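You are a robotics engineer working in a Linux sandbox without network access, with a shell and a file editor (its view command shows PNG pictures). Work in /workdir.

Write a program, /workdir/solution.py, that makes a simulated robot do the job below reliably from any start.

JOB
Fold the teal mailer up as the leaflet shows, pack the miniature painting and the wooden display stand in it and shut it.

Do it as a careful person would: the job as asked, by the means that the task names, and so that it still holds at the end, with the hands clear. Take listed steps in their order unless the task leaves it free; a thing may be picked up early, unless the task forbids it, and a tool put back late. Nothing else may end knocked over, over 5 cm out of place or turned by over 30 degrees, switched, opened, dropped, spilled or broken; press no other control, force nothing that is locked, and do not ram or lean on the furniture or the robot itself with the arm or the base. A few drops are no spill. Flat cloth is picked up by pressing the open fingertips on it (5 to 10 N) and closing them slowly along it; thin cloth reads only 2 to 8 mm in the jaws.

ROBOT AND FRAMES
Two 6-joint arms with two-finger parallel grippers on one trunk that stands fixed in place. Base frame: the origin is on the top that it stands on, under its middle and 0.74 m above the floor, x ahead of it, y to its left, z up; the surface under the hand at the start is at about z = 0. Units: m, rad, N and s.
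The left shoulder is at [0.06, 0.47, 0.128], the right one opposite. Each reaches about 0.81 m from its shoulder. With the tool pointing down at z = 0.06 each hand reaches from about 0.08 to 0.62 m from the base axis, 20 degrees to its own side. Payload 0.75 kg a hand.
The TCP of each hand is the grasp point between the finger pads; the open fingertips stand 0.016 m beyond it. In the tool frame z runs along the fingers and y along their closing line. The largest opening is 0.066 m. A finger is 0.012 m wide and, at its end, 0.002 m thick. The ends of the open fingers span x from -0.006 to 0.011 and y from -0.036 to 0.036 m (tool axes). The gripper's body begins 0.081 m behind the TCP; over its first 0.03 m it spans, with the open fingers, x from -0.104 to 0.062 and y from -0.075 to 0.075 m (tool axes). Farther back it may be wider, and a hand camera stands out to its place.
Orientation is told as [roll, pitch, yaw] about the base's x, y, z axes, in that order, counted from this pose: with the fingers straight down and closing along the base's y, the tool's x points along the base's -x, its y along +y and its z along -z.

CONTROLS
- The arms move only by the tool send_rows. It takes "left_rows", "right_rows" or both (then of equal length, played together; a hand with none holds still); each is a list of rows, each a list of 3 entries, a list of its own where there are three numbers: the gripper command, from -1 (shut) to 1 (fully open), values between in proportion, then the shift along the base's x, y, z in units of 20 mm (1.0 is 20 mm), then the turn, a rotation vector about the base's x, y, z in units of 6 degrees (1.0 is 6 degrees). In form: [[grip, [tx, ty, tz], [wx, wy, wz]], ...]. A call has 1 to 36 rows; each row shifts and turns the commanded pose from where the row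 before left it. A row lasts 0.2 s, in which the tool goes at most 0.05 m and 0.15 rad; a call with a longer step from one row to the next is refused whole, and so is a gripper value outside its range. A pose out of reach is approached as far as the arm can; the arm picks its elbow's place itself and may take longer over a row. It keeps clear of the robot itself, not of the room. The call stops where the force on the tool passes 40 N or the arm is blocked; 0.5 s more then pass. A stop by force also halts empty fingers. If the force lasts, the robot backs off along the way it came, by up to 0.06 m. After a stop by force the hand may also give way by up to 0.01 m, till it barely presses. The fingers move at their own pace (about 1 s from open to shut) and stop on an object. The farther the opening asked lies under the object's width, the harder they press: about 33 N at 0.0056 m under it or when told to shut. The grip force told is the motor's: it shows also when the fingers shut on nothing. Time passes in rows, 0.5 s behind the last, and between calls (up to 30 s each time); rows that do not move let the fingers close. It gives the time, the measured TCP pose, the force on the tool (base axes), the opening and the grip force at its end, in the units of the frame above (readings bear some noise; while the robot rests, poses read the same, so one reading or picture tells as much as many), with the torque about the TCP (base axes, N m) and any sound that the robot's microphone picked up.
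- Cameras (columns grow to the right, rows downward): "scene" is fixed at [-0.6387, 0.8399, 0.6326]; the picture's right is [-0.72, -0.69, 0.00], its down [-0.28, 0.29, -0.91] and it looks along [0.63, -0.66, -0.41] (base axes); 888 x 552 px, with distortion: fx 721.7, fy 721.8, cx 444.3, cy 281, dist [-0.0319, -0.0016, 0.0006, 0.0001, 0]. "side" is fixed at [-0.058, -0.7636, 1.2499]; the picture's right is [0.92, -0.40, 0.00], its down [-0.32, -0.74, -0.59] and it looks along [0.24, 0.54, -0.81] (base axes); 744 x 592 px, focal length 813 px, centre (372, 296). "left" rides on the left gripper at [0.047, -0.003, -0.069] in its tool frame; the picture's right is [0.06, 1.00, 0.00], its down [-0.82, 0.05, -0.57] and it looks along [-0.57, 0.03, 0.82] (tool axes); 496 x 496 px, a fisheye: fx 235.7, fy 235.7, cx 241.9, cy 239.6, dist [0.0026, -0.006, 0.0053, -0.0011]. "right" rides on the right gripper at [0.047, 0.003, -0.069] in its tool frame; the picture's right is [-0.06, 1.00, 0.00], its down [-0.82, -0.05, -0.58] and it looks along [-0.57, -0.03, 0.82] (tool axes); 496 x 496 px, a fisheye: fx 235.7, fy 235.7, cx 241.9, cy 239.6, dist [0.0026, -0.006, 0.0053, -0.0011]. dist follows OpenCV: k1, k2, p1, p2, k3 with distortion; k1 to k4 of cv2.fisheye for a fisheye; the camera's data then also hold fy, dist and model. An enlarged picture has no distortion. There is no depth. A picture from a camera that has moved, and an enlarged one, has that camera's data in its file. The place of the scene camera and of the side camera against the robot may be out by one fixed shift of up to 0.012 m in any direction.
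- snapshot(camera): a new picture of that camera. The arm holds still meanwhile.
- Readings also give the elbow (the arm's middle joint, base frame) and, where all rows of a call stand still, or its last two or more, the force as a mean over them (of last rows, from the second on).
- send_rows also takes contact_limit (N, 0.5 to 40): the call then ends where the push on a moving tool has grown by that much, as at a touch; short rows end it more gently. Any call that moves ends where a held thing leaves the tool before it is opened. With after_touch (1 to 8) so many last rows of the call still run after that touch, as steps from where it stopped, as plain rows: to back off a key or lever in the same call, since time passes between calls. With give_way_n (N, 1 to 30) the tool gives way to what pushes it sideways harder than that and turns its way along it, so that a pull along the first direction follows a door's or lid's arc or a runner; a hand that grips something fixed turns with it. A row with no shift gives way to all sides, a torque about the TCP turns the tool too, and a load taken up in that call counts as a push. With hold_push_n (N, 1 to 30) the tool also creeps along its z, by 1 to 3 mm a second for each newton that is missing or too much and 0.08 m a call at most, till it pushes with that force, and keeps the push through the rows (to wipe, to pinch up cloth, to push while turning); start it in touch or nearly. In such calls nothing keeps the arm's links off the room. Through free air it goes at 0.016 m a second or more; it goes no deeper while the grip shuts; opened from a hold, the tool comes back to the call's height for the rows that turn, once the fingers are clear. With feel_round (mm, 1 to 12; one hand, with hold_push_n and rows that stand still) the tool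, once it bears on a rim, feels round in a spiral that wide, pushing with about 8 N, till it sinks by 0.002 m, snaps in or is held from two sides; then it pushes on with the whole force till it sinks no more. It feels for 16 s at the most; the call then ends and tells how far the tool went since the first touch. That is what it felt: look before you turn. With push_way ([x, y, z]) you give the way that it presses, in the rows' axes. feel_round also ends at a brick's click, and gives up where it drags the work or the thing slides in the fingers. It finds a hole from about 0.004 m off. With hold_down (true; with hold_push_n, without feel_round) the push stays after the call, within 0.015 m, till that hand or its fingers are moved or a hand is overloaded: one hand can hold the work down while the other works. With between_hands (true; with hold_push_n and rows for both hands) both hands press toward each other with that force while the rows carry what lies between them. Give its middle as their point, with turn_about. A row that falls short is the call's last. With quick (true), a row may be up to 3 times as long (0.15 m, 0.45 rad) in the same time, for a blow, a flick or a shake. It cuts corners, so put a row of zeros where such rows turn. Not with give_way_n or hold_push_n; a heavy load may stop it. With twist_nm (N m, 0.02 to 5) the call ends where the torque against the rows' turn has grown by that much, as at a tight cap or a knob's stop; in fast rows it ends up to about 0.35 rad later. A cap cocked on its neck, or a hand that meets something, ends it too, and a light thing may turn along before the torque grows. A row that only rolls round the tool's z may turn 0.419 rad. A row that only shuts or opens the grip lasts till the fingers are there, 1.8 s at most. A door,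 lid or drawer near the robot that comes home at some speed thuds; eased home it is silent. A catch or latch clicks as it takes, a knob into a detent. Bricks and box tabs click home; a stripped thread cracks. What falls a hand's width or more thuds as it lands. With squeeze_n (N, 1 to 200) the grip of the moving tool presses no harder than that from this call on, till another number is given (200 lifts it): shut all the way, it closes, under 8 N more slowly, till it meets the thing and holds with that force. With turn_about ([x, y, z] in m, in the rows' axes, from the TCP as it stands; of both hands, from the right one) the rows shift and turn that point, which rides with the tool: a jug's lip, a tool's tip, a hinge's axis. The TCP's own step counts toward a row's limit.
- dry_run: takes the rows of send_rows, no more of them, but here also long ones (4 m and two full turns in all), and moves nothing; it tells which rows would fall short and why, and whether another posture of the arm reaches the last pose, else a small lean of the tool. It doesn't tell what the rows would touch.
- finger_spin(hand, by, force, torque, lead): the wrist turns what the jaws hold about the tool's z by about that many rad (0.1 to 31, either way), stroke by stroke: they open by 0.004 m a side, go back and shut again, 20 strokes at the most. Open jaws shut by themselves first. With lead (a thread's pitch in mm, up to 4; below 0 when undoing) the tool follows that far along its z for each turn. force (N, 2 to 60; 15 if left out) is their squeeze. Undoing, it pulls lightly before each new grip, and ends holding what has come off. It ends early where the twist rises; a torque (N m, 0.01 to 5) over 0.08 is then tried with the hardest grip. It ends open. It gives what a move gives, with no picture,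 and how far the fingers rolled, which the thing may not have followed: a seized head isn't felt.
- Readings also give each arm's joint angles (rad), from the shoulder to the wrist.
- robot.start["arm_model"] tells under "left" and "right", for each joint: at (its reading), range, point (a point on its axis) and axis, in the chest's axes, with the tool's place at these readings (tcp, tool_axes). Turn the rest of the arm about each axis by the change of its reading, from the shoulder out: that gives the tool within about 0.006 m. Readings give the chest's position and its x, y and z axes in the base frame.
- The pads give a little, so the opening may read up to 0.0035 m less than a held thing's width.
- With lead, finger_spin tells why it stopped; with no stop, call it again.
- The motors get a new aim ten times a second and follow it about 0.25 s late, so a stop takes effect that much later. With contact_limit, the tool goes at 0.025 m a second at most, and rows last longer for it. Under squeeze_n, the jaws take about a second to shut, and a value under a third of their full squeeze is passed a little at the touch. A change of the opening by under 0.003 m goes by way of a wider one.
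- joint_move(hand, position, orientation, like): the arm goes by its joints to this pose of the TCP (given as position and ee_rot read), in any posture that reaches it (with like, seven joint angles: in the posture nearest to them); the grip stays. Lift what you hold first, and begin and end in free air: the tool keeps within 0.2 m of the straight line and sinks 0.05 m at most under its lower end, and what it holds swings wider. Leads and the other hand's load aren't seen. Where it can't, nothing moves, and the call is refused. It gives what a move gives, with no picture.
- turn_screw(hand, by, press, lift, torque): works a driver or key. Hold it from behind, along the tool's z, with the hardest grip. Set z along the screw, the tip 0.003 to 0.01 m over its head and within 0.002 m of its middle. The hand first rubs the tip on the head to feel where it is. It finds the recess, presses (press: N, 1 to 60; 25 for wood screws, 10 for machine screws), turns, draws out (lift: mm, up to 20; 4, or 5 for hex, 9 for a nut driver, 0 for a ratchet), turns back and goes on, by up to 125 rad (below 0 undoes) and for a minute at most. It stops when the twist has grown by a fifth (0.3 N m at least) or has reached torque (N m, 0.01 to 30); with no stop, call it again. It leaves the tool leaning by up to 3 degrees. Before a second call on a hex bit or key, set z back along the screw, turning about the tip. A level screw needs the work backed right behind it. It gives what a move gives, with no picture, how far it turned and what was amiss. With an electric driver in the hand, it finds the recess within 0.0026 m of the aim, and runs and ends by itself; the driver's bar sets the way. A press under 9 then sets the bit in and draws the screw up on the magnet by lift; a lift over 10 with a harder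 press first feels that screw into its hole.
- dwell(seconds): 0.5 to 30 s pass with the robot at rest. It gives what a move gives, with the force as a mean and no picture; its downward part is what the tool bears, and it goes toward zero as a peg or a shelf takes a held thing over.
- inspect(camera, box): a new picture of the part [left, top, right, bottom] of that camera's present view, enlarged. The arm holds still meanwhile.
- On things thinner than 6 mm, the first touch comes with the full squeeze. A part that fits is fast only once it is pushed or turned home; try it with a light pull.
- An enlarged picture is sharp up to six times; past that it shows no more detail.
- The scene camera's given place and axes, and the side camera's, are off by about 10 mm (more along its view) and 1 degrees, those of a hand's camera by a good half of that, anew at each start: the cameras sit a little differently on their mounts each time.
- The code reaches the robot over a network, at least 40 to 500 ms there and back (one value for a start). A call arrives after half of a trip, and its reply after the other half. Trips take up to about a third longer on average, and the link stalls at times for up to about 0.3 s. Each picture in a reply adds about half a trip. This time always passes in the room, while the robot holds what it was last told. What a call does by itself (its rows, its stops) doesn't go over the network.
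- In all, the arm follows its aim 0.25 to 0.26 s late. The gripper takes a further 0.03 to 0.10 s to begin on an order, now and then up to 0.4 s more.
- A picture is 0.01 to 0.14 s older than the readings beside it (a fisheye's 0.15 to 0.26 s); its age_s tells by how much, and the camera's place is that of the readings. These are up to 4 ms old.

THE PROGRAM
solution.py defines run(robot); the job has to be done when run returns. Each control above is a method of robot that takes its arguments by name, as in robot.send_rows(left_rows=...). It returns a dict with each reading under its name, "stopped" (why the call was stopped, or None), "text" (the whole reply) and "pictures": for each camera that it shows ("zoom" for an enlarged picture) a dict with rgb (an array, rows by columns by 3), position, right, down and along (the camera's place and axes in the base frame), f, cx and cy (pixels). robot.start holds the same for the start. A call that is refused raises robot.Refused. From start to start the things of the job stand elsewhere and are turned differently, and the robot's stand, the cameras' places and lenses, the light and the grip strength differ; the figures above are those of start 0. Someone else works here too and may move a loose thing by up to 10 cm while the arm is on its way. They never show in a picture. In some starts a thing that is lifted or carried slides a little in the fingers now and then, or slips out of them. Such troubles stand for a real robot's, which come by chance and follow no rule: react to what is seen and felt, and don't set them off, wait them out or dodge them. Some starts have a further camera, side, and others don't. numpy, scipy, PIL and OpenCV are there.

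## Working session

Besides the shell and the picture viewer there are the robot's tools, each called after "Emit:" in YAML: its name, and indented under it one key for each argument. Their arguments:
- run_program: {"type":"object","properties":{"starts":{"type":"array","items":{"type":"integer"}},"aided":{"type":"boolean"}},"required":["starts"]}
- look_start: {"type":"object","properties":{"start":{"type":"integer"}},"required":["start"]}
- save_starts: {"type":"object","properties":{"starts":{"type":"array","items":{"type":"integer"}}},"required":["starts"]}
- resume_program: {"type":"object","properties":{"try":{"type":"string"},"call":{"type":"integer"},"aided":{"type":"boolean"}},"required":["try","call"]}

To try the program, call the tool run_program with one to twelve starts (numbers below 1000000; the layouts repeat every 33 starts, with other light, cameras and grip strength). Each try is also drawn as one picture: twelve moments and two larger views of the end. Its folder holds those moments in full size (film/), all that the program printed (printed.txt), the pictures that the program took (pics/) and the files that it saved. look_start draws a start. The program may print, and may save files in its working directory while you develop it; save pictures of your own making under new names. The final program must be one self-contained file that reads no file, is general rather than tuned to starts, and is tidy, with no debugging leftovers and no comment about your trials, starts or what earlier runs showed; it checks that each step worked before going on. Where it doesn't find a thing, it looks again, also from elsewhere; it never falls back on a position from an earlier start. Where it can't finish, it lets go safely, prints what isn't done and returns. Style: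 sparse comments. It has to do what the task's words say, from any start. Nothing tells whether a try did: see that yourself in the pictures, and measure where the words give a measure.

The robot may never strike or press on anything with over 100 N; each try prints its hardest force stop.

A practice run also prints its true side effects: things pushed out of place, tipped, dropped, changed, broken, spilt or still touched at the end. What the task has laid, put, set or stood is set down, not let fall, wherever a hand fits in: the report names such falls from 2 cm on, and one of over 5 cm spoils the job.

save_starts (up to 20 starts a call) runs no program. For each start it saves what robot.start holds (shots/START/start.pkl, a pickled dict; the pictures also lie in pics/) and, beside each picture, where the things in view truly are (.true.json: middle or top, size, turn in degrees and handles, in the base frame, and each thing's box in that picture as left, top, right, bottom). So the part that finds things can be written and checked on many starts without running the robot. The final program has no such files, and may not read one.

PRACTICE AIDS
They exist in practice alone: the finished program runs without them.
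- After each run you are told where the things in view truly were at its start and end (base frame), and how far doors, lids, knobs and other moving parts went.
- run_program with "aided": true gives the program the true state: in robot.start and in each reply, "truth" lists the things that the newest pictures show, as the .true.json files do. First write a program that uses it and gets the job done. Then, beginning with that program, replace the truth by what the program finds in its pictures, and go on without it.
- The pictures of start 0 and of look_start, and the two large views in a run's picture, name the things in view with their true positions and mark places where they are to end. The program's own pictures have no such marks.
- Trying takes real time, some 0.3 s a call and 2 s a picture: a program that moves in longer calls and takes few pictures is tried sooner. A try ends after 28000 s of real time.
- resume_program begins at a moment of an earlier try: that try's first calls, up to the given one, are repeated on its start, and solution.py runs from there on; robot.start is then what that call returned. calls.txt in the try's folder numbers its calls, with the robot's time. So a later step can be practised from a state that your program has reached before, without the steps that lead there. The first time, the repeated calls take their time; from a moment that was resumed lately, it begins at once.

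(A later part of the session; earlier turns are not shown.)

```bash
cd /workdir; sed -n 421,720p job.py
```

```text
    def press_lid(self):
        def goal(z, push=0):
            return self.at((-44, 0, z), tool(20, -90, 0), grip=-1, push=-push * UP)
        self.approach({1: goal(66 + 115 * cs(self.angles['lid']))}, 50, 12)
        self.go({1: [goal(72, 3), goal(68, 6)]}, step=4)
        self.go({1: goal(67, 10)})
        self.wait(5)
        self.angles.update(lid=90, tuck=90)
        self.go({1: goal(80)}, step=4)
        self.leave(1)

    def reachable(self, s, grasp):
        arm = copy.deepcopy(self.arms[s])
        grasp = grasp._replace(p=grasp.p + 5 * unit((arm.points[0] - grasp.p) * [1, 1, 0]))
        try:
            rows = [arm.row(*r) for r in arm.plan([above(grasp, 70)], 50, True)]
            rows += [arm.row(*r) for r in arm.plan([grasp], 35, False)]
            return 'fall short' not in self.robot.dry_run(**{arm.name + '_rows': rows})['text']
        except (Stuck, self.robot.Refused):
            return False

    def choose_grasp(self, s, place):
        """A grasp that the arm can take there, if it can with the long side of the hand away from the mailer and the wall."""
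        def cost(g):
            tail = g.p + g.R @ (-120, 0, -150)
            barred = any(np.linalg.norm(g.p - other.p) < 20 and g.R[:, 0] @ other.R[:, 0] > 0 for other in self.barred)
            return g.R[1, 0] * s + 0.2 * abs(self.arms[s].posture(g.p, g.R)[5]) + max(0, tail[0] - 570) / 15 + 9 * barred
        grasps = sorted((grasp_at(place, half) for half in (0, 180)), key=cost)
        return next((grasp for grasp in grasps if self.reachable(s, grasp)), None)

    def survey(self, *items):
        """Looks over the table from one place after another till the items show in full."""
        views = list(self.views)
        for poses in SURVEYS:
            self.go({s: Goal(np.array([x, y, 250.]), tool(0, toward, 0), 1) for s, (x, y, toward) in poses.items()}, swing=True, free=True)
            views = self.snap(*HANDS) + views
            found = {item: Plan(views, (300, 0), (360, 600), 3, item.z).find(item) for item in ITEMS}
            if all(found[item][1] > 0.6 for item in items):
                break
        self.places = {item: place for item, (place, share) in found.items() if share > 0.35}
        self.blocks = Plan(views, (300, 0), (360, 600), 3, 8).blocks()
        for item in items:
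            if item not in self.places:
                raise Stuck(f'the {item.name} is nowhere to be seen')

    def spot(self, item, s, near):
        place, share = Plan(self.snap(s), near, (90, 90), 1, item.z).find(item)
        if share < 0.5 or np.linalg.norm((place - near)[:2]) > 35:
            raise Stuck(f'the {item.name} is not where it was')
        return place

    def pick(self, item, s, grasp):
        arm, place = self.arms[s], self.places[item]
        for height in (110, 60):
            if not self.move({s: above(grasp, height)}, swing=True, free=True):
                self.barred.append(grasp)
                raise Stuck(f'the way to the {item.name} is barred')
            now = self.spot(item, s, place)
            grasp = Goal(grasp.p + [*(now - place)[:2], 0], rz((now[2] - place[2] + 90) % 180 - 90) @ grasp.R, 1)
            place = now
        self.go({s: above(grasp, 24)}, step=20, free=True)
        self.move({s: grasp}, step=8, contact_limit=22)
        if arm.pose[0][2] > 13:
            raise Stuck(f'the fingers came down on the {item.name}')
        self.move({s: Goal(*arm.goal, -1)})
        if abs(arm.width + 1.5 - item.width) > 5:
            raise Stuck(f'the fingers missed the {item.name}')
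        grasp = Goal(*arm.pose)
        self.carrying = item, s, grasp
        self.go({s: above(grasp, 28)}, step=10)
        return grasp

    def put(self, item, s, goal):
        self.go({s: above(goal, 22)}, step=15, free=True)
        if self.arms[s].width < item.width - 8:
            raise Stuck(f'the {item.name} slipped out')
        self.move({s: [goal, goal._replace(push=-3 * UP)]}, step=4, contact_limit=22)
        self.carrying = None
        self.go({s: [Goal(*self.arms[s].goal, min(1, (item.width + 14) / 33 - 1))] * 4})
        self.go({s: [above(goal, 70), above(goal, 95)._replace(grip=1)]}, step=25)

    def in_the_way(self, item, place, margin=10):
        """Whether the item lies where the blank will slide or the hands will work."""
        X = outline(item, place, margin)
        for centre, yaw in self.route(6):
            u, v = ((X - centre[:2]) @ rz(yaw)[:2, :2]).T
            if ((abs(u) < 62) & (abs(v) < 243) | (abs(u) < 125) & (abs(v) < 168)).any():
                return True
        return ((abs(u + 25) < 25) & (abs(v) < 298) | (abs(u + 170) < 70) & (abs(v - 25) < 160)).any()

    def free_places(self, item, s, turns, margin):
        """Places within the hand's easy reach that are clear of the mailer and the other things, the nearest first."""
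        start = self.places[item]
        others = np.vstack([self.blocks] + [outline(i, p) for i, p in self.places.items() if i is not item])

        def free(place):
            X = (outline(item, place, 20) - self.centre[:2]) @ rz(self.yaw)[:2, :2]
            return 205 < np.hypot(*(place[:2] - self.arms[s].points[0, :2])) < 400 and not self.in_the_way(item, place, margin) and \
                (panel_at(X) < 0).all() and np.linalg.norm(others - place[:2], axis=1).min(initial=99) > 70
        spots = [np.array([x, s * y, a]) for x in range(40, 420 if s > 0 else 320, 30) for y in range(250, 500, 30) for a in turns]
        return sorted(filter(free, spots), key=lambda p: np.hypot(*(p - start)[:2]) + 0.3 * abs((p[2] - start[2] + 90) % 180 - 90))

    def set_aside(self, item, s, grasp):
        """Carries the item, low over the table, to a free place."""
        for spot in self.free_places(item, s, (0, 45, 90, 135), 25)[:25]:
            turn = rz((spot[2] - self.places[item][2] + 90) % 180 - 90)
            if self.reachable(s, Goal(np.array([*spot[:2], 4]), turn @ grasp.R)):
                grasp = self.pick(item, s, grasp)
                goal = Goal(np.array([*spot[:2], grasp.p[2]]), turn @ grasp.R)
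                self.go({s: above(goal, 28)}, step=20)
                return self.put(item, s, goal)
        raise Stuck(f'there is no free place for the {item.name}')

    def draw_out(self, item, s):
        """Slides an item that lies too near the shoulder for a grasp to a free place, under the fingertips."""
        place, spots = self.places[item], self.free_places(item, s, self.places[item][2:], 15)
        if not spots:
            raise Stuck(f'there is no free place for the {item.name}')
        x, y = self.arms[s].points[0, :2] - place[:2]
        goal = Goal(np.array([*place[:2], 14]), tool(20, np.degrees(np.arctan2(y, x)), 180), 1)
        self.go({s: above(goal, 90)}, swing=True, free=True)
        goal = Goal(np.array([*self.spot(item, s, place)[:2], 14]), goal.R, -1)
        self.go({s: [above(goal, 70), above(goal, 12)]}, step=15, free=True)
        self.press({s: goal}, 7)
        p, R = self.arms[s].goal
        self.go({s: Goal(np.array([*spots[0][:2] + 8 * unit(spots[0][:2] - p[:2]), p[2]]), R, push=-7 * UP)}, step=5)
        self.leave(s)

    def clear_away(self):
        """Chooses a workplace clear of the blocks and moves the next item that would be in the way there."""
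        self.survey(*ITEMS)
        near = self.blocks[self.blocks[:, 0] < 380] + [-8, 10]
        for shift in range(0, 40, 5):
            self.workplace = WORKPLACE + shift * V
            if all((panel_at((near - self.workplace[:2]) @ rz(WORK_YAW + a)[:2, :2]) < 0).all() for a in (0, 5)):
                break
        for item, place in self.places.items():
            s = 1 if place[1] > 0 else -1
            grasp = self.choose_grasp(s, place)
            if not grasp or self.in_the_way(item, place):
                self.park(-s)
                return self.set_aside(item, s, grasp) if grasp else self.draw_out(item, s)
        self.cleared = True

    def pack(self, item):
        def over(v, z):
            return self.at((0, v, z), tool(12, 0, 180))

        def in_box(place):
            return (place[:2] - self.centre[:2]) @ rz(self.yaw)[:2, :2]
        self.survey(item)
        place = self.places[item]
        s = 1 if in_box(place)[1] > 0 else -1
        if np.abs(in_box(place) / [60, 95]).max() > 1:
            self.park(-s)
            grasp = self.choose_grasp(s, place)
            if not grasp:
                return self.draw_out(item, s)
            grasp = self.pick(item, s, grasp)
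            stage, v = over(s * 300, 45), -35 * np.sign(sum(self.packed.values()) or -s)
            self.go({s: Goal(stage.p, grasp.R)}, step=30)
            self.go({s: stage}, swing=True, free=True)
            self.go({s: [over(s * 190, 45), over(s * 160, 95), over(v, 95)]}, step=25, free=True)
            self.put(item, s, over(v, grasp.p[2] + 3))
            place = self.spot(item, s, np.r_[over(v, 0).p[:2], 0])
            self.go({s: over(s * 220, 130)})
        self.packed[item] = in_box(place)[1]

    def retreat(self):
        """Sets down what is carried, lets go of the mailer and draws both hands back."""
        for arm in self.arms.values():
            arm.halt()
        if self.carrying:
            item, s, grasp = self.carrying
            self.carrying, (p, R) = None, self.arms[s].goal
            if self.arms[s].width > item.width - 8:
                self.go({s: [Goal(np.r_[p[:2], 100], R), Goal(np.r_[grasp.p[:2], 100], R)]})
                self.go({s: above(grasp, 60)}, swing=True, free=True)
                self.put(item, s, grasp)
        for s, arm in self.arms.items():
            if arm.goal[0][2] < 240:
                loose = Goal(*arm.goal, min(1, arm.width / 33 - 0.3))
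                self.move({s: [loose] * 3}, squeeze_n=200)
                self.move({s: back_off(loose, 100 if arm.goal[0][2] < 160 else 60)}, step=20)

    def find_blank(self):
        views = [View(self.robot.start['pictures'][name]) for name in HANDS.values()]
        for _ in range(2):
            blank, share = search(views, search(views, Mailer((220, 0, 0), 0, {}), 180, 72, 20)[0], 40, 16, 10)
            self.centre, self.yaw = blank.centre, blank.yaw
            if share > 0.2 and self.calibrate():
                break
            self.park(1, -1)
            views = self.snap(*HANDS)
        else:
            raise Stuck('the mailer is nowhere to be seen')
        self.park(1, -1)
        views = self.snap(*HANDS)
        blank = track(views, [self.mailer], [])
        blank = self.mailer if np.linalg.norm(blank.centre - self.centre) < 10 and abs(blank.yaw - self.yaw) < 3 else blank
        for s, view in zip(HANDS, views):
            p, R = view.p, view.R
            fit([view], blank, RIGID, (2, 1), (10, 6, 4, 3))
            self.sights[s] = view.p - p, view.R @ R.T
        self.centre, self.yaw, self.views = blank.centre, blank.yaw, views

    def look(self, before, loose):
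        """Parks the hands and measures where the mailer stands and how far it is folded."""
        self.park(1, -1)
        self.views = self.snap(*HANDS)
        for view, (shift, turn) in zip(self.views, self.sights.values()):
            view.p, view.R = view.p + shift, turn @ view.R
        mailer = track(self.views, [self.mailer, before], loose)
        if match(self.views, mailer) < 0.65:
            mailer = track(self.views, [mailer, self.mailer, before], [h for h in NAMES[1:] if h in loose or h[0] not in ('top', 'inner')])
        if match(self.views, mailer) < 0.45:
            raise Stuck('the mailer does not look as it should')
        self.centre, self.yaw, self.angles = mailer.centre, mailer.yaw, mailer.angles

    def attempt(self, act, loose=()):
        before = self.mailer
        try:
            act()
        except Stuck as trouble:
            print(trouble)
            self.retreat()
        self.look(before, loose)

    def astray(self, far, turn):
        return np.linalg.norm(self.centre - self.workplace) > far or abs(self.yaw - WORK_YAW) > turn

    def achieve(self, what, act, done, loose=(), tries=4):
        for _ in range(tries):
            if done():
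                return
            if self.angles.get('front', 0) > 70 and self.angles.get('lid', 0) < 20 and self.astray(26, 10):
                self.attempt(self.slide_box)
            self.attempt(act, loose)
        if not done():
            raise Stuck(f'it did not work to {what}')

    def bend(self, what, act, least, *hinges, also=()):
        self.achieve(what, act, lambda: min(self.angles.get(h, 0) for h in hinges) > least, hinges + also)

    def shut(self, least):
        return self.angles['back'] + self.angles['lid'] > least and self.angles['tuck'] > 78

    def work(self):
        self.find_blank()
        self.achieve('clear the workplace', self.clear_away, lambda: self.cleared, tries=7)
        self.bend('pry up the left wing', self.pry_wing, 14, ('wing', 1))
        self.bend('lift the lid', self.lift_lid, 18, 'back', also=(('wing', 1),))
        for _ in range(3):
            if self.astray(14, 6):
                self.attempt(self.drag)
        self.bend('raise the front wall', self.raise_front_wall, 18, 'front')
        self.bend('fold up the back wall', self.fold_back_wall, 60, 'back')
        self.bend('fold up the front wall', self.fold_front_wall, 74, 'front', also=(('frontear', 1), ('frontear', -1)))
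        for s, side in HANDS.items():
            self.bend(f'fold in the {side} ears', lambda: self.fold_ears(s), 71, *EARS[s], also=EARS[1])
        for s, side in HANDS.items():
            clicks = self.clicks + 2
            self.bend(f'raise the {side} wall', lambda: self.raise_side(s), 30, ('outer', s), also=EARS[s])
            self.bend(f'roll in the {side} wall', lambda: self.roll_side(s), 83, ('outer', s), also=(('top', s), ('inner', s)))
            self.angles.update({('top', s): 81, ('inner', s): 98})
            for _ in range(3):
                self.attempt(lambda: self.seat_tabs(s, clicks), EARS[-1] if s > 0 else ())
                if self.clicks >= clicks:
                    break
            else:
                print(f'The {side} tabs were not heard to click home.')
        for item in ITEMS:
            self.achieve(f'pack the {item.name}', lambda: self.pack(item), lambda: item in self.packed, tries=6)
        self.bend('bend the wings', self.bend_wings, 40, ('wing', 1), ('wing', -1))
        self.bend('bend the tuck', self.bend_tuck, 40, 'tuck')
        for s in (-1, 1):
            self.bend(f'crease the {HANDS[s]} wing', lambda: self.pinch_wing(s), 81, ('wing', s))
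        self.achieve('tuck the lid in', self.shut_lid, lambda: self.shut(158), ('lid', 'tuck'))
        if not self.shut(177):
            self.attempt(self.press_lid, ('lid', 'tuck'))
        self.achieve('press the lid home', self.press_lid, lambda: self.shut(172), ('lid', 'tuck'))


def run(robot):
    job = Job(robot)
    try:
        job.work()
    except (Stuck, robot.Refused) as trouble:
        print(f'Not done: {trouble}.')
        with suppress(Stuck, robot.Refused):
            job.retreat()
            job.park(1, -1)
```

```bash
cd /workdir; cat vis.py tips.py
```

```text
import copy
from collections import namedtuple
from contextlib import suppress
from functools import cached_property
import cv2
import numpy as np
from scipy.ndimage import map_coordinates
from scipy.spatial.transform import Rotation

UP = np.array([0., 0, 1])


def rv(v):
    return Rotation.from_rotvec(v).as_matrix()


def lg(R):
    return Rotation.from_matrix(R).as_rotvec()


def unit(v):
    v = np.asarray(v, float)
    return v / np.linalg.norm(v)


def sn(d):
    return np.sin(np.radians(d))


def cs(d):
    return np.cos(np.radians(d))


def rz(d):
    return rv(UP * np.radians(d))


def die_line():
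    """name: (parent, hinge point, way away from the hinge, outline) in mm; u runs to the lid, v to the left."""
    def both(half):
        return half + [(u, -v) for u, v in half[::-1]]

    def ends(half):
        return half + [(-u, v) for u, v in half[::-1]]
    notch = [(-130 + 10 * sn(a), 10 * cs(a)) for a in (0, 25, 50, 75)]
    corner = [(293.5 + 22 * sn(a), 70.5 + 22 * cs(a)) for a in (0, 22.5, 45, 67.5, 90)]
    slots = [(66.5, 108.3), (-66.5, 108.3)]
    P = {'base': (None, (0, 0), (1, 0), both(slots)),
         'front': ('base', (-66.5, 0), (-1, 0), both([(-66.5, 105), (-130, 105)] + notch)),
         'back': ('base', (66.5, 0), (1, 0), both([(66.5, 105), (129.5, 105)])),
         'lid': ('back', (129.5, 0), (1, 0), both([(129.5, 97), (259.1, 97)])),
         'tuck': ('lid', (259.1, 0), (1, 0), both([(259.1, 92.5)] + corner))}
    ear = [(69, 105), (69, 163), (72.6, 168), (111, 168), (124.2, 143.5), (126.5, 105)]
    wing = [(131.7, 97), (133, 105), (137, 114), (145.2, 124), (158, 133.9), (171, 141.8), (187, 151),
            (233.3, 151), (252, 97)]
    for s in (1, -1):
        side = {'frontear': ('front', 105, [(-u, v) for u, v in ear]), 'backear': ('back', 105, ear),
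                'wing': ('lid', 97, wing), 'outer': ('base', 108.3, ends([(67.5, 108.3), (67.5, 171.3)])),
                'top': (('outer', s), 171.3, ends([(63.5, 171.3), (63.5, 178)])),
                'inner': (('top', s), 178, ends([(63.5, 178), (60.5, 240)]))}
        for name, (parent, v0, outline) in side.items():
            P[name, s] = (parent, (0, s * v0), (0, s), [(u, s * v) for u, v in outline])
    return P


PANELS = die_line()
NAMES = list(PANELS)
SLOTS = [[(a * 21, b * 100), (a * 48.5, b * 100), (a * 48.5, b * 104.5), (a * 21, b * 104.5)]
         for a in (1, -1) for b in (1, -1)]
HALF = 1.5


def panel_map():
    labels = np.full((1400, 1400), -1, np.int8)
    for i, (*_, outline) in enumerate(PANELS.values()):
        cv2.fillPoly(labels, [np.round(2 * np.array(outline) + 700).astype(np.int32)], i)
    return labels


LABELS = panel_map()


def panel_at(X):
    """The number of the panel at these points of the flat blank, or -1."""
    i = np.clip(2 * X[..., :2] + 700.5, 0, 1399).astype(int)
    return LABELS[i[..., 1], i[..., 0]]


def edge_samples():
    """Points along each panel's rim: place, direction off the panel, the panel's number, and whether it is a cut."""
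    out = []
    for i, (*_, outline) in enumerate(PANELS.values()):
        for loop in [outline] + (SLOTS if i == 0 else []):
            for a, b in zip(np.array(loop, float), np.roll(loop, -1, 0)):
                n = int(np.linalg.norm(b - a) / 3.9)
                for p in (a + (b - a) * (k + 0.5) / n for k in range(n)):
                    d = unit([b[1] - a[1], a[0] - b[0]])
                    slot = loop is not outline
                    d *= np.sign(d @ (np.mean(loop, 0) - p)) if slot else 1 - 2 * (panel_at(p + 1.2 * d) == i)
                    cut = slot or panel_at(p + 0.8 * d) < 0
                    out.append(([*p + d * (cut - 0.5), HALF], [*d, 0], i, cut))
    return map(np.array, zip(*out))


RIM, OFF, OWNER, CUT = edge_samples()


def fold(angles):
    """Each panel's placement (R, t) and its hinge (point, axis) in the mailer's frame."""
    out = {}
    for name, (parent, at, way, _) in PANELS.items():
        R, t = out[parent][:2] if parent else (np.eye(3), np.zeros(3))
        at, axis = np.array([*at, HALF]), np.array([way[1], -way[0], 0])
        Q = R @ rv(axis * np.radians(angles.get(name, 0)))
        out[name] = (Q, R @ at + t - Q @ at, R @ at + t, R @ axis)
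    return out


def chain(name):
    return [name] + chain(PANELS[name][0]) if name else []


CARRIES = np.array([[hinge in chain(name) for hinge in NAMES] for name in NAMES])
RIGID = np.zeros(3 + len(NAMES))


class View:
    def __init__(self, pic):
        self.pic = pic
        self.R = Rotation.from_matrix(np.array([pic['right'], pic['down'], pic['along']]).T).as_matrix()
        self.p = 1000 * np.array(pic['position'], float)
        self.f = np.array([pic['f'], pic.get('fy', pic['f'])])
        self.c = np.array([pic['cx'], pic['cy']])
        self.k = np.zeros(5) if pic.get('dist') is None else np.array(pic['dist'], float)
        self.fisheye = pic.get('model') == 'fisheye'
        self.rgb = cv2.GaussianBlur(pic['rgb'].astype(np.float32), (0, 0), 0.6)
        r, g, b = np.moveaxis(self.rgb, 2, 0)
        self.light = self.rgb.max(2)
        pale = (self.rgb.min(2) > 0.62 * self.light) & (self.light > 90) & (g < 1.25 * r)
        self.white = np.median(self.rgb[pale] / g[pale, None], 0) if pale.sum() > 500 else np.ones(3)
        self.teal = g - r / self.white[0]
        self.card = (self.teal > 0.25 * self.light + 3) & (b < 1.7 * g * self.white[2])
        dark = ((self.light < 75) & ~self.card).astype(np.uint8)
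        self.robot = cv2.dilate(cv2.morphologyEx(dark, cv2.MORPH_OPEN, np.ones((9, 9))), np.ones((7, 7))) > 0

    def project(self, X):
        k = self.k
        if self.fisheye:
            r = np.hypot(X[:, 0], X[:, 1]) + 1e-9
            th = np.arctan2(r, X[:, 2])
            xy = X[:, :2] * (th * np.polyval([*k[3::-1], 1], th ** 2) / r)[:, None]
        else:
            xy = X[:, :2] / np.maximum(X[:, 2:], 1)
            xy = xy * np.polyval([k[1], k[0], 1], np.minimum((xy ** 2).sum(1), 2))[:, None]
        return xy * self.f + self.c

    def pixels(self, X):
        return self.project((X - self.p) @ self.R)

    def rays(self, px):
        xy = (np.asarray(px, float) - self.c) / self.f
        d = np.linalg.norm(xy, axis=1) + 1e-9
        r = d.copy()
        for _ in range(6):
            r = d / np.polyval([*self.k[(3 if self.fisheye else 1)::-1], 1], r ** 2)
        th = r if self.fisheye else np.arctan(r)
        return np.c_[xy * (np.sin(th) / d)[:, None], np.cos(th)]

    @cached_property
    def probes(self):
        """Sight lines through a grid of pixels that the robot does not fill, and whether each shows teal."""
        rows, cols = np.nonzero(~self.robot[::6, ::6])
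        rays = self.rays(6 * np.c_[cols, rows]) @ self.R.T
        return rays[rays[:, 2] < 0], self.card[6 * rows, 6 * cols][rays[:, 2] < 0]

    def sample(self, image, px, order=1):
        return map_coordinates(image, [px[..., 1], px[..., 0]], order=order, mode='constant', output=np.float32)


class Mailer:
    def __init__(self, centre, yaw, angles):
        self.centre, self.yaw, self.angles = np.array(centre, float), yaw, dict(angles)
        M = rz(yaw)
        Q, t, hinges, axes = map(np.array, zip(*fold(angles).values()))
        self.Q, self.t, self.hinges, self.axes = M @ Q, t @ M.T + centre, hinges @ M.T + centre, axes @ M.T

    def bent(self, angles):
        return Mailer(self.centre, self.yaw, {**self.angles, **angles})

    def place(self, X, owner):
        return np.einsum('nij,nj->ni', self.Q[owner], X) + self.t[owner]

    def hits(self, eye, X):
        """For the sight lines from the eye through X: where (as a share of the way) each meets each panel."""
        e, d = (eye - self.t)[:, None] @ self.Q, (X - eye) @ self.Q
        s = (HALF + HALF * np.sign(e[..., 2] - HALF) - e[..., 2]) / (d[..., 2] + 1e-9)
        return np.where((s > 0) & (panel_at(e + d * s[..., None]) == np.arange(len(s))[:, None]), s, np.inf)


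class Edges:
    """The rims that a view should show; where ends is set the teal ends there, elsewhere only its shade changes."""

    def __init__(self, view, mailer):
        eye = ((view.p - mailer.t)[:, None] @ mailer.Q)[OWNER, 0]
        flat = RIM + UP * HALF * np.sign(eye[:, 2:] - HALF)
        dist = np.linalg.norm(eye - flat, axis=1)
        sight, X, off = (eye - flat) / dist[:, None], mailer.place(flat, OWNER), mailer.place(OFF, OWNER) - mailer.t[OWNER]
        inner, outer = mailer.hits(view.p, X - 2.5 * off), mailer.hits(view.p, X + np.where(CUT, 4, 2)[:, None] * off)
        inner[OWNER, np.arange(len(X))] = outer[OWNER, np.arange(len(X))] = np.inf
        behind = (outer.min(0) - 1) * dist
        ends = np.isinf(behind) | CUT & ((sight * OFF).sum(1) * 3 * view.f[0] / dist > 0.8)
        normals = mailer.Q[:, :, 2]
        shaded = CUT & (behind > 6) & (np.abs((normals[OWNER] * normals[outer.argmin(0)]).sum(1)) < 0.8)
        keep = (np.abs(sight[:, 2]) > 0.1) & ((inner.min(0) - 1) * dist > -1) & (behind > -1) & (ends | shaded)
        px = view.pixels(X)
        keep &= (view.sample(view.robot, px) == 0) & (view.sample(view.light, px) > 0) & ((X - view.p) @ view.R[:, 2] > 0.2 * dist)
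        self.view, self.flat, self.owner, self.ends = view, flat[keep], OWNER[keep], ends[keep]
        self.X, self.off, self.px, self.outline = X[keep], off[keep], px[keep], np.isinf(behind[keep])
        normal = (view.pixels(self.X + np.cross(normals[self.owner], self.off)) - self.px)[:, ::-1] * [1, -1]
        normal *= np.sign(((view.pixels(self.X + self.off) - self.px) * normal).sum(1))[:, None]
        self.normal = normal / (np.linalg.norm(normal, axis=1)[:, None] + 1e-9)

    def find(self, reach):
        """Along each normal: how far off the edge lies in the picture, and whether one was found."""
        view, s = self.view, np.arange(-reach - 3, reach + 3.1, 0.5)
        blur = np.where(self.ends & ~self.outline, 1.1, 0.5)[:, None]
        at = self.px[:, None] + self.normal[:, None] * (s - blur)[..., None]
        teal = view.sample(view.teal, at)
        drop = teal[:, :-4] - teal[:, 4:]
        drop[~self.ends] = np.abs(drop[~self.ends])
        good = np.roll(view.sample(view.card, at) > 0.5, 1, 1)[:, :-4] & (drop > 0.14 * teal[:, :-4] + 2)
        good &= view.sample(view.robot, at)[:, 2:-2] == 0
        good[:, 1:-1] &= (drop[:, 1:-1] >= drop[:, :-2]) & (drop[:, 1:-1] >= drop[:, 2:])
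        good[:, [0, -1]] = False
        s = s[2:-2]
        j = np.clip(np.where(good, np.minimum(drop, 25) / (1 + (2 * s / reach) ** 2), 0).argmax(1), 1, len(s) - 2)
        i = np.arange(len(at))
        a, b, c = drop[i, j - 1], drop[i, j], drop[i, j + 1]
        return s[j] + 0.25 * np.clip((a - c) / np.minimum(a - 2 * b + c, -1e-6), -1, 1), good[i, j]

    def misses(self, mailer, target):
        """How far the edges lie from their targets, their places, and how they move in the picture with these."""
        X = mailer.place(self.flat, self.owner)
        now, *moved = ((self.view.pixels(X + d) * self.normal).sum(1) for d in np.r_[[0 * UP], 0.1 * np.eye(3)])
        return target - now, X, (np.array(moved) - now).T / 0.1


def fit(views, mailer, spread, slack, reaches):
    """Moves the mailer (x, y, yaw, hinges: by spread) and the cameras (by slack: mm, degrees) till the edges match."""
    n = 3 + len(NAMES)
    sigma = np.r_[spread, np.tile(np.repeat(slack, 3), len(views))] + 1e-4
    x, first, cameras = np.zeros(len(sigma)), mailer, [(view.p, view.R) for view in views]
    for reach in reaches:
        edges, scale = [Edges(view, mailer) for view in views], max(0.6, reach / 5)
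        seen = [(d + (e.px * e.normal).sum(1), found) for e in edges for d, found in [e.find(reach)]]
        for _ in range(4):
            H, g = np.diag(sigma ** -2), -x / sigma ** 2
            for k, (e, (target, found)) in enumerate(zip(edges, seen)):
                miss, X, G = e.misses(mailer, target)
                J = np.zeros((len(X), len(x)))
                J[:, :2], J[:, 2] = G[:, :2], np.radians(np.cross(X - mailer.centre, G)[:, 2])
                J[:, 3:n] = np.radians((np.cross(X[:, None] - mailer.hinges, G[:, None]) * mailer.axes).sum(2)) * CARRIES[e.owner]
                J[:, n + 6 * k:n + 6 * k + 6] = np.c_[-G, np.radians(np.cross(G, X - e.view.p))]
                w = found / (1 + (miss / scale) ** 2) / (2.5 * scale) ** 2
                H, g = H + J.T @ (J * w[:, None]), g + J.T @ (w * miss)
            x += np.linalg.solve(H, g)
            mailer = Mailer(first.centre + [*x[:2], 0], first.yaw + x[2], {h: first.angles.get(h, 0) + a for h, a in zip(NAMES, x[3:])})
            for view, (p, R), d in zip(views, cameras, x[n:].reshape(-1, 6)):
                view.p, view.R = p + d[:3], rv(np.radians(d[3:])) @ R
    return mailer, np.linalg.inv(H)


def agreement(views, mailer, within=1.5):
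    """For each panel: how many of its rim's points match the pictures, and how many should be seen."""
    out = np.zeros((2, len(NAMES)))
    for view in views:
        edges = Edges(view, mailer)
        d, found = edges.find(within + 1)
        out += [np.bincount(edges.owner, w, len(NAMES)) for w in (found & (np.abs(d) < within), None)]
    return out


def match(views, mailer):
    matched, shown = agreement(views, mailer).sum(1)
    return matched / max(shown, 100)


def search(views, mailer, far, turn, step):
    """Shifts and turns the mailer to where its outline best parts teal from the rest; gives that share too."""
    reach = np.arange(-far, far + 1, step)
    shifts, turns = np.array([(x, y, 0) for x in reach for y in reach]), np.arange(-turn, turn + 1, 0.4 * step)
    score, count = np.zeros((len(turns), len(shifts))), 1
    for view in views:
        edges = Edges(view, mailer)
        X, off = edges.X[edges.outline][::4], edges.off[edges.outline][::4]
        sight = (X - view.p) / np.linalg.norm(X - view.p, axis=1)[:, None]
        off = np.cross(sight, np.cross(off, sight))
        off *= 0.8 * step / np.linalg.norm(off, axis=1)[:, None]
        count += len(X)
        for k, a in enumerate(turns):
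            for sign in (1, -1):
                Y = (X - sign * off - mailer.centre) @ rz(a).T + mailer.centre + shifts[:, None]
                score[k] += sign * view.sample(view.card, view.pixels(Y.reshape(-1, 3)), 0).reshape(len(shifts), -1).sum(1)
    score = score / count - 0.001 * (np.abs(turns)[:, None] + 0.4 * np.linalg.norm(shifts, axis=1))
    k, i = np.unravel_index(score.argmax(), score.shape)
    return Mailer(mailer.centre + shifts[i], mailer.yaw + turns[k], mailer.angles), score.max()


def likeness(views, mailer, within=1.5):
    matched, shown = agreement(views, mailer, within).sum(1)
    wrong = sum((np.isfinite(mailer.hits(view.p, view.p + rays)).any(0) != card).sum() for view in views for rays, card in [view.probes])
    return matched - 0.4 * shown - 0.5 * wrong


def track(views, guesses, loose):
    """The mailer as the views show it, from guesses at it; loose names the hinges that may stand at any angle."""
    def refine(mailer, reaches):
        spread = [20, 20, 10] + [8 if h in loose else 2.5 for h in NAMES]
        return fit([copy.copy(view) for view in views], mailer, spread, (0.3, 0.1), reaches)[0]
    mailer = max((refine(search(views, guess, 120, 40, 10)[0], (10, 6, 4, 3)) for guess in guesses), key=lambda m: likeness(views, m))
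    for _ in range(3):
        before = mailer
        for hinge in loose:
            other = max((mailer.bent({hinge: a}) for a in range(-5, 125, 5)), key=lambda m: likeness(views, m, 3))
            if abs(other.angles[hinge] - mailer.angles[hinge]) > 4:
                other = refine(other, (8, 5, 3))
                mailer = other if likeness(views, other) > likeness(views, mailer) + 8 else mailer
        if mailer is before:
            break
    return mailer


class Plan:
    """The table from above: each point's colour against the table's own, from the view that looks down on it best."""

    def __init__(self, views, middle, half, step, z):
        self.step = step
        x, y = (middle[k] + np.arange(-half[k], half[k] + step, step) for k in (0, 1))
        self.X = np.stack(np.broadcast_arrays(x, y[:, None], z), -1)
        steepest, colour = np.full(self.X.shape[:2], 0.5), np.zeros((2, *self.X.shape[:2]))
        for view in views:
            px = view.pixels(self.X.reshape(-1, 3)).reshape(*steepest.shape, 2)
            r, g, b = (view.sample(view.rgb[..., k], px) + 10 for k in range(3))
            steep = (view.p[2] - z) / np.linalg.norm(self.X - view.p, axis=2) * (view.sample(view.robot, px) == 0) * (g > 12)
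            colour = np.where(steep > steepest, np.log([r / g / view.white[0], b / g / view.white[2]]), colour)
            steepest = np.maximum(steep, steepest)
        self.unseen, (self.red, self.blue) = steepest == 0.5, colour

    def share(self, mask, size):
        return cv2.blur(mask.astype(np.float32), (int(size / self.step),) * 2)

    def wood(self):
        return (abs(self.red - 0.19) < 0.14) & (abs(self.blue + 0.24) < 0.17)

    def paint(self):
        red, blue = self.red, self.blue
        teal, grey = (red < -0.3) & (abs(blue - 0.08) < 0.17), (abs(red) < 0.15) & (abs(blue - 0.07) < 0.2)
        sea, field = (red < -0.15) & (abs(blue - 0.47) < 0.2), (abs(red - 0.1) < 0.2) & (blue < -0.35)
        return ~teal & ~grey & (self.share(sea, 130) > 0.015) & (self.share(field, 130) > 0.015)

    def blocks(self):
        return self.X[self.share((self.red > 0.38) | (self.blue > 0.7), 12) > 0.6][:, :2]

    def find(self, item):
        """The item's place (x, y, turn), and the share of it that shows there."""
        mask = np.where(self.unseen, 0.25, item.colour(self)).astype(np.float32)
        reach = np.arange(-60, 60 + self.step, self.step)
        best, place = 0, None
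        for a in np.arange(0, 180, 2 * self.step):
            u, v = reach * cs(a) + reach[:, None] * sn(a), reach[:, None] * cs(a) - reach * sn(a)
            out = np.maximum(abs(u) - item.length / 2, abs(v) - item.width / 2)
            score = cv2.filter2D(mask, -1, np.clip(-out / 3, -1, 1) * (out < 9), borderType=cv2.BORDER_CONSTANT)
            if score.max() > best:
                best, place = score.max(), np.array([*self.X.reshape(-1, 3)[score.argmax(), :2], a])
        return place, best * self.step ** 2 / item.length / item.width


Item = namedtuple('Item', 'name length width colour z')
ITEMS = Item('painting', 80, 55, Plan.paint, 16), Item('display stand', 70, 40, Plan.wood, 9)
from vis import *
def tip_corners(views):
    """The two corners of each open fingertip in a hand camera's pictures: left pair, then right pair."""
    light = np.percentile([v.light for v in views], 80, axis=0).astype(np.float32)
    x0, y0 = (views[0].c - [200, 130]).astype(int)
    fine = cv2.resize(light[y0:y0 + 220, x0:x0 + 400], None, fx=4, fy=4, interpolation=cv2.INTER_CUBIC)
    level = (np.percentile(fine, 15) + cv2.dilate(fine, np.ones((25, 25)))) / 2
    dark = cv2.morphologyEx((fine < np.minimum(level, 100)).astype(np.uint8), cv2.MORPH_OPEN, np.ones((5, 5)))
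    out = []
    for side, half in ((1, dark[:, :800]), (-1, dark[:, :799:-1])):
        loops = cv2.findContours(np.ascontiguousarray(half), cv2.RETR_EXTERNAL, cv2.CHAIN_APPROX_NONE)[0]
        c = max(loops, key=cv2.contourArea)[:, 0].astype(float)
        c = np.roll(c, -np.argmax(c @ [0.8, -1]), 0)
        dist = np.linalg.norm(c - c[0], axis=1) / 4
        lines = []
        for way, near, far in ((1, 4, 22), (-1, 4, 14), (-1, 28, 46)):
            d = dist[::way]
            q = c[::way][np.argmax(d > near):np.argmax(d > far)]
            n = np.linalg.svd(q - q.mean(0), full_matrices=False)[2][1]
            lines.append([*n, -n @ q.mean(0)])
        for a, b in zip(lines, lines[1:]):
            x, y, w = np.cross(a, b)
            out.append([x0 - 0.375 + (x / w if side > 0 else 1599 - x / w) / 4, y0 - 0.375 + y / w / 4])
    return np.array(out)
```

```bash
cd /workdir; cat mk.py dev.py lg.sh; ls
```

```text
import sys,re,base64,os
# mk.py [blob.pkl] [from=step] [until=step] [loud=a,b] [extra=file]
opt=dict(a.split('=') for a in sys.argv if '=' in a); args=[a for a in sys.argv if '=' not in a]
src=''.join(re.sub(r'(?m)^from (vis|tips|core|job) import \*\n','',open(f).read())+'\n' for f in ['vis.py','tips.py','core.py','job.py','dev.py']+opt.get('extra','').split())
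blob=base64.b64encode(open(args[1],'rb').read()).decode() if len(args)>1 else ''
open('solution.py','w').write(src+f'BLOB={blob!r}\nFROM={[opt["from"]] if "from" in opt else []}\nLOUD={opt.get("loud","").split(",")}\nUNTIL={opt.get("until","")!r}\n')
compile(src,'s','exec')
import sys, pickle
np.set_printoptions(precision=1, suppress=True, linewidth=200)
SH = {'front wall': 'front', 'back wall': 'back', 'lid': 'lid', 'tuck flap': 'tuck'}
for _s, _n in HANDS.items():
    for _a, _b in {'front ear': 'frontear', 'back ear': 'backear', 'outer wall': 'outer', 'wall top': 'top', 'inner wall': 'inner', 'lid wing': 'wing'}.items():
        SH[_n + ' ' + _a] = (_b, _s)
def short(k):
    return {'front': 'F', 'back': 'B', 'lid': 'Lid', 'tuck': 'T'}[k] if isinstance(k, str) else 'lr'[k[1] < 0] + {'frontear': 'fe', 'backear': 'be', 'outer': 'o', 'top': 't', 'inner': 'i', 'wing': 'w'}[k[0]]
class Spy:
    def __init__(s, robot):
        s.robot, s.start, s.Refused, s.T, s.last, s.b, s.quiet = robot, robot.start, robot.Refused, {}, {}, None, False
        s.note(robot.start); s.mom = 0
    def note(s, r):
        s.T.update({t['name']: t for t in r.get('truth', [])}); s.time = r.get('time')
    def angles(s):
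        return {v: s.T['teal mailer ' + k]['now'] for k, v in SH.items() if 'teal mailer ' + k in s.T}
    def state(s, full=False):
        m = s.T.get('teal mailer'); A = s.angles()
        now = {short(k): round(a) for k, a in A.items()}
        if m: now['M'] = f"{m['centre'][0]*1000:.0f},{m['centre'][1]*1000:.0f},{m['centre'][2]*1000:.0f},{(m['yaw']+270)%360-180:.0f},t{m['tilt']}"
        out = ' '.join(f'{k}={v}' for k, v in now.items() if v != (0 if full else s.last.get(k, 0))); s.last = now
        return out
    def __getattr__(s, name):
        def call(**k):
            r = getattr(s.robot, name)(**k); s.note(r)
            if name == 'send_rows' and (not s.quiet or r['stopped'] or max(np.linalg.norm(r[h + '_force']) for h in HANDS.values()) > 31 or 'out of reach' in r['text'] or 'heard' in r['text']):
                b = s.b; out = ''
                for side, h in HANDS.items():
                    if h + '_rows' in k:
                        a = b.arms[side]; a.read(r); M = rz(b.yaw)
                        out += f" {h[0].upper()}{b.local(*a.pose)[0].round().astype(int)} e{((a.pose[0]-a.goal[0])@M).round().astype(int)} F{(a.force@M).round().astype(int)} w{a.width:.1f}{(a.moment@M*100).round().astype(int) if getattr(s, 'mom', 0) else ''}".replace('  ', ' ').replace('[ ', '[').replace('  ', ' ')
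                snd = [l for l in r['text'].split('\n') if 'heard' in l.lower() or 'short' in l.lower()]
                print(f"{s.robot._n - 1}{out} {s.state()}", (r['stopped'] or '')[:75 if hasattr(s.b, 'told') or 'held' not in (r['stopped'] or '') else (setattr(s.b, 'told', 1) or 250)], *[l[:150] for l in snd])
            elif 'click' in r['text']: print(s.robot._n - 1, name, s.state(), r['text'].count('click'), 'clicks')
            elif not s.quiet:
                st = s.state()
                if st: print(s.robot._n - 1, name, st)
            return r
        return call
TN = {'painting': 'miniature painting', 'display stand': 'wooden display stand'}
REC = []
def true_pose(b):
    m = b.robot.T['teal mailer']; return np.array([1000 * m['centre'][0], 1000 * m['centre'][1], (m['yaw'] + 270) % 360 - 180])
def true_item(b, item):
    t = b.robot.T[TN[item.name]]; return np.array([1000 * t['centre'][0], 1000 * t['centre'][1], t['yaw']])
def callno(b): return b.n0 + b.robot.robot._n - 1
def save(b):
    d = {k: v for k, v in b.__dict__.items() if k not in ('robot', 'arms', 'places', 'views', 'packed', 'carrying', 'what', 'shots')}; d['n0'] = callno(b)
    d['packed_'] = {i.name: v for i, v in b.packed.items()}
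    pickle.dump((d, {s: a.__dict__ for s, a in b.arms.items()}, b.robot.T), open(f's{callno(b)}.pkl', 'wb'))
def load(robot):
    import base64
    d, arms, T = pickle.loads(base64.b64decode(BLOB)); b = Logged.__new__(Logged); b.__dict__.update(d, robot=robot, arms={s: Arm.__new__(Arm) for s in HANDS}, carrying=None, places={}, views=[])
    b.packed = {i: d['packed_'][i.name] for i in ITEMS if i.name in d['packed_']}; robot.T = {**T, **robot.T}
    for s, a in arms.items(): b.arms[s].__dict__.update(a)
    return b
def record(b, kind, views, **k):
    REC.append(dict(k, kind=kind, call=callno(b), views=[(cv2.imencode('.png', v.pic['rgb'])[1], {a: c for a, c in v.pic.items() if a != 'rgb'}, v.p, v.R) for v in views],
        T={n: {a: t.get(a) for a in ('centre', 'yaw', 'now', 'size', 'tilt')} for n, t in b.robot.T.items()}, d=b.d))
    pickle.dump(REC, open('rec.pkl', 'wb'))
class Logged(Job):
    n0, d, what, count = 0, np.zeros(3), '', 0
    def find_blank(b):
        if FROM: return b.look(b.mailer, ())
        Job.find_blank(b); b.d = np.r_[b.centre[:2], b.yaw] - true_pose(b)
        print('cal', callno(b), true_pose(b), b.d, 'sights', *[np.r_[np.linalg.norm(p), np.degrees(np.linalg.norm(lg(R)))] for p, R in b.sights.values()]); save(b)
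    def achieve(b, what, *a, **k):
        if FROM and FROM[0].replace('_', ' ') not in what: return
        FROM.clear(); b.what, b.count = what, 0
        Job.achieve(b, what, *a, **k); b.what = 'seat'; b.count = 0
        if UNTIL and UNTIL.replace('_', ' ') in what: raise KeyboardInterrupt
    def attempt(b, act, loose=()):
        if FROM and FROM[0] != 'drag': return
        FROM.clear(); b.count += 1; name = act.__name__ if act.__name__ in ('slide_box', 'drag', 'press_lid') else b.what
        b.robot.quiet = not (any(l and l.replace('_', ' ') in name for l in LOUD) or b.count == 2 and 'again' in LOUD and 'clear' not in name and name != 'drag')
        Job.attempt(b, act, loose); b.robot.quiet = True
        e = np.r_[b.centre[:2], b.yaw] - true_pose(b) - b.d; A = b.robot.angles()
        off = {short(h): round(b.angles.get(h, 0) - a) for h, a in A.items() if abs(b.angles.get(h, 0) - a) > 4}
        print(f'> {name} @{callno(b)} {b.robot.state()}', f'ERR{e}' if np.abs(e / [2.5, 2.5, 1.2]).max() > 1 else '', str(off).replace("'", '') if off else '', f'm{b.m:.2f}' if b.m < .75 else '')
        save(b); sys.stdout.flush()
    def look(b, before, loose):
        b.robot.quiet = True; guess = b.mailer
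        try: Job.look(b, before, loose)
        finally:
            b.m = match(b.views, b.mailer); b.robot.snapshot(camera='scene')
            record(b, 'look', b.views, name=b.what, loose=loose, **{n: (m.centre, m.yaw, m.angles) for n, m in dict(guess=guess, before=before, found=b.mailer).items()})
    def snap(b, *sides):
        b.shots = Job.snap(b, *sides); return b.shots
    def survey(b, *items):
        try: Job.survey(b, *items)
        finally: record(b, 'survey', b.shots)
        for i in items:
            t = true_item(b, i); e = b.places[i] - t; e[2] = (e[2] + 90) % 180 - 90
            if np.abs(e).max() > 8 or b.count == 1: print('  survey', i.name, t.round(), e.round())
    def spot(b, item, s, near):
        try: place = Job.spot(b, item, s, near)
        finally: record(b, 'spot', b.shots, item=item.name, near=near)
        t = true_item(b, item); e = place - t; e[2] = (e[2] + 90) % 180 - 90
        if np.abs(e).max() > 6: print('  spot', item.name, t.round(), e.round())
        return place
    def set_aside(b, item, *a):
        Job.set_aside(b, item, *a); print('  aside', item.name, true_item(b, item).round(), b.workplace)
    def draw_out(b, item, s):
        Job.draw_out(b, item, s); print('  drawn', item.name, true_item(b, item).round())
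    def pack(b, item):
        Job.pack(b, item); t, m = true_item(b, item), true_pose(b); print('  packed', item.name, ((t - m)[:2] @ rz(m[2])[:2, :2]).round(), round((t[2] - m[2] + 90) % 180 - 90), b.packed.get(item))
def run(robot):
    so = sys.stdout; sys.stdout = open('log.txt', 'w'); spy = Spy(robot); spy.quiet = True
    b = spy.b = load(spy) if BLOB else Logged(spy)
    try:
        b.work(); b.wait(20); print('DONE', spy.time, spy.state(True))
    except KeyboardInterrupt: print('UNTIL', spy.state(True))
    except Exception:
        import traceback; print(*traceback.format_exc().split('\n')[-6:], spy.state(True), sep='\n')
    finally: sys.stdout.close(); sys.stdout = so
# lg.sh run : the lines that tell of trouble
for d in runs/$1_*; do echo "== $d"; python3 - $d <<'P'
import sys,re
last=None; L=open(sys.argv[1]+'/log.txt').read().split('\n'); prev=''; n=0
steps=[l.split('@')[0] for l in L if l.startswith('>')]
for l in L:
    l=l.rstrip()
    if l.startswith('>'):
        k=l.split('@')[0]; rep=steps.count(k)>1 and k not in('> drag ','> clear the workplace ') and (k!='> seat ' or steps.count(k)>2)
        if rep or 'ERR' in l or 'press' in k or 'slide' in k or re.search(r' m0\.[0-6]',l): print(l[:170])
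    elif re.match(r'\d+ ',l):
        if 'stopped' in l and 'held thing' not in l or 'reach' in l: print(l[:200])
    elif l.startswith('  survey') or l.startswith('  spot') or l.startswith('  packed') or not l: pass
    else: print(l[:170] if not l.startswith('DONE') else re.sub(r' (l|r)(fe|be|o)=90','',l))
P
done
calfit.pkl
core.py
core_old1.py
core_old2.py
d1.py
d10.py
d10a.txt
d10b.txt
d11.py
d12.py
d13.py
d14.py
d15.py
d16.py
d17.py
d18.py
d19.py
d2.py
d20.py
d21.py
d22.py
d23.py
d24.py
d3.py
d4.py
d5.py
d6.py
d7.py
d8.py
d9.py
dev.py
dev_old.py
dry.py
e1.py
e10.py
e2.py
e3.py
e4.py
e5.py
e6.py
e7.py
e8.py
e9.py
geo.py
id1.py
id2.py
job.py
job_old1.py
job_old2.py
job_old3.py
job_old4.py
kin.py
last.sh
lay.py
lg.sh
lib0.py
lib1.py
low.pkl
mk.py
mk.sh
mont.py
pics
poses.pkl
r2.py
rec.py
rect.py
rect2.py
runs
shots
sil.py
sim.py
solution.py
start0
summ.py
t1.py
t10.py
t11.py
t12.py
t13.py
t14.py
t15.py
t16.py
t17.py
t18.py
t19.py
t2.py
t20.py
t21.py
t22.py
t23.py
t24.py
t25.py
t26.py
t27.py
t28.py
t29.py
t3.py
t30.py
t31.py
t32.py
t4.py
t4b.py
t5.py
t6.py
t7.py
t8.py
t9.py
tips.py
trk.pkl
v1.py
v2.py
v3.py
v4.py
v5.py
v6.py
v7.py
vis.py
vis_old1.py
x1.py
```

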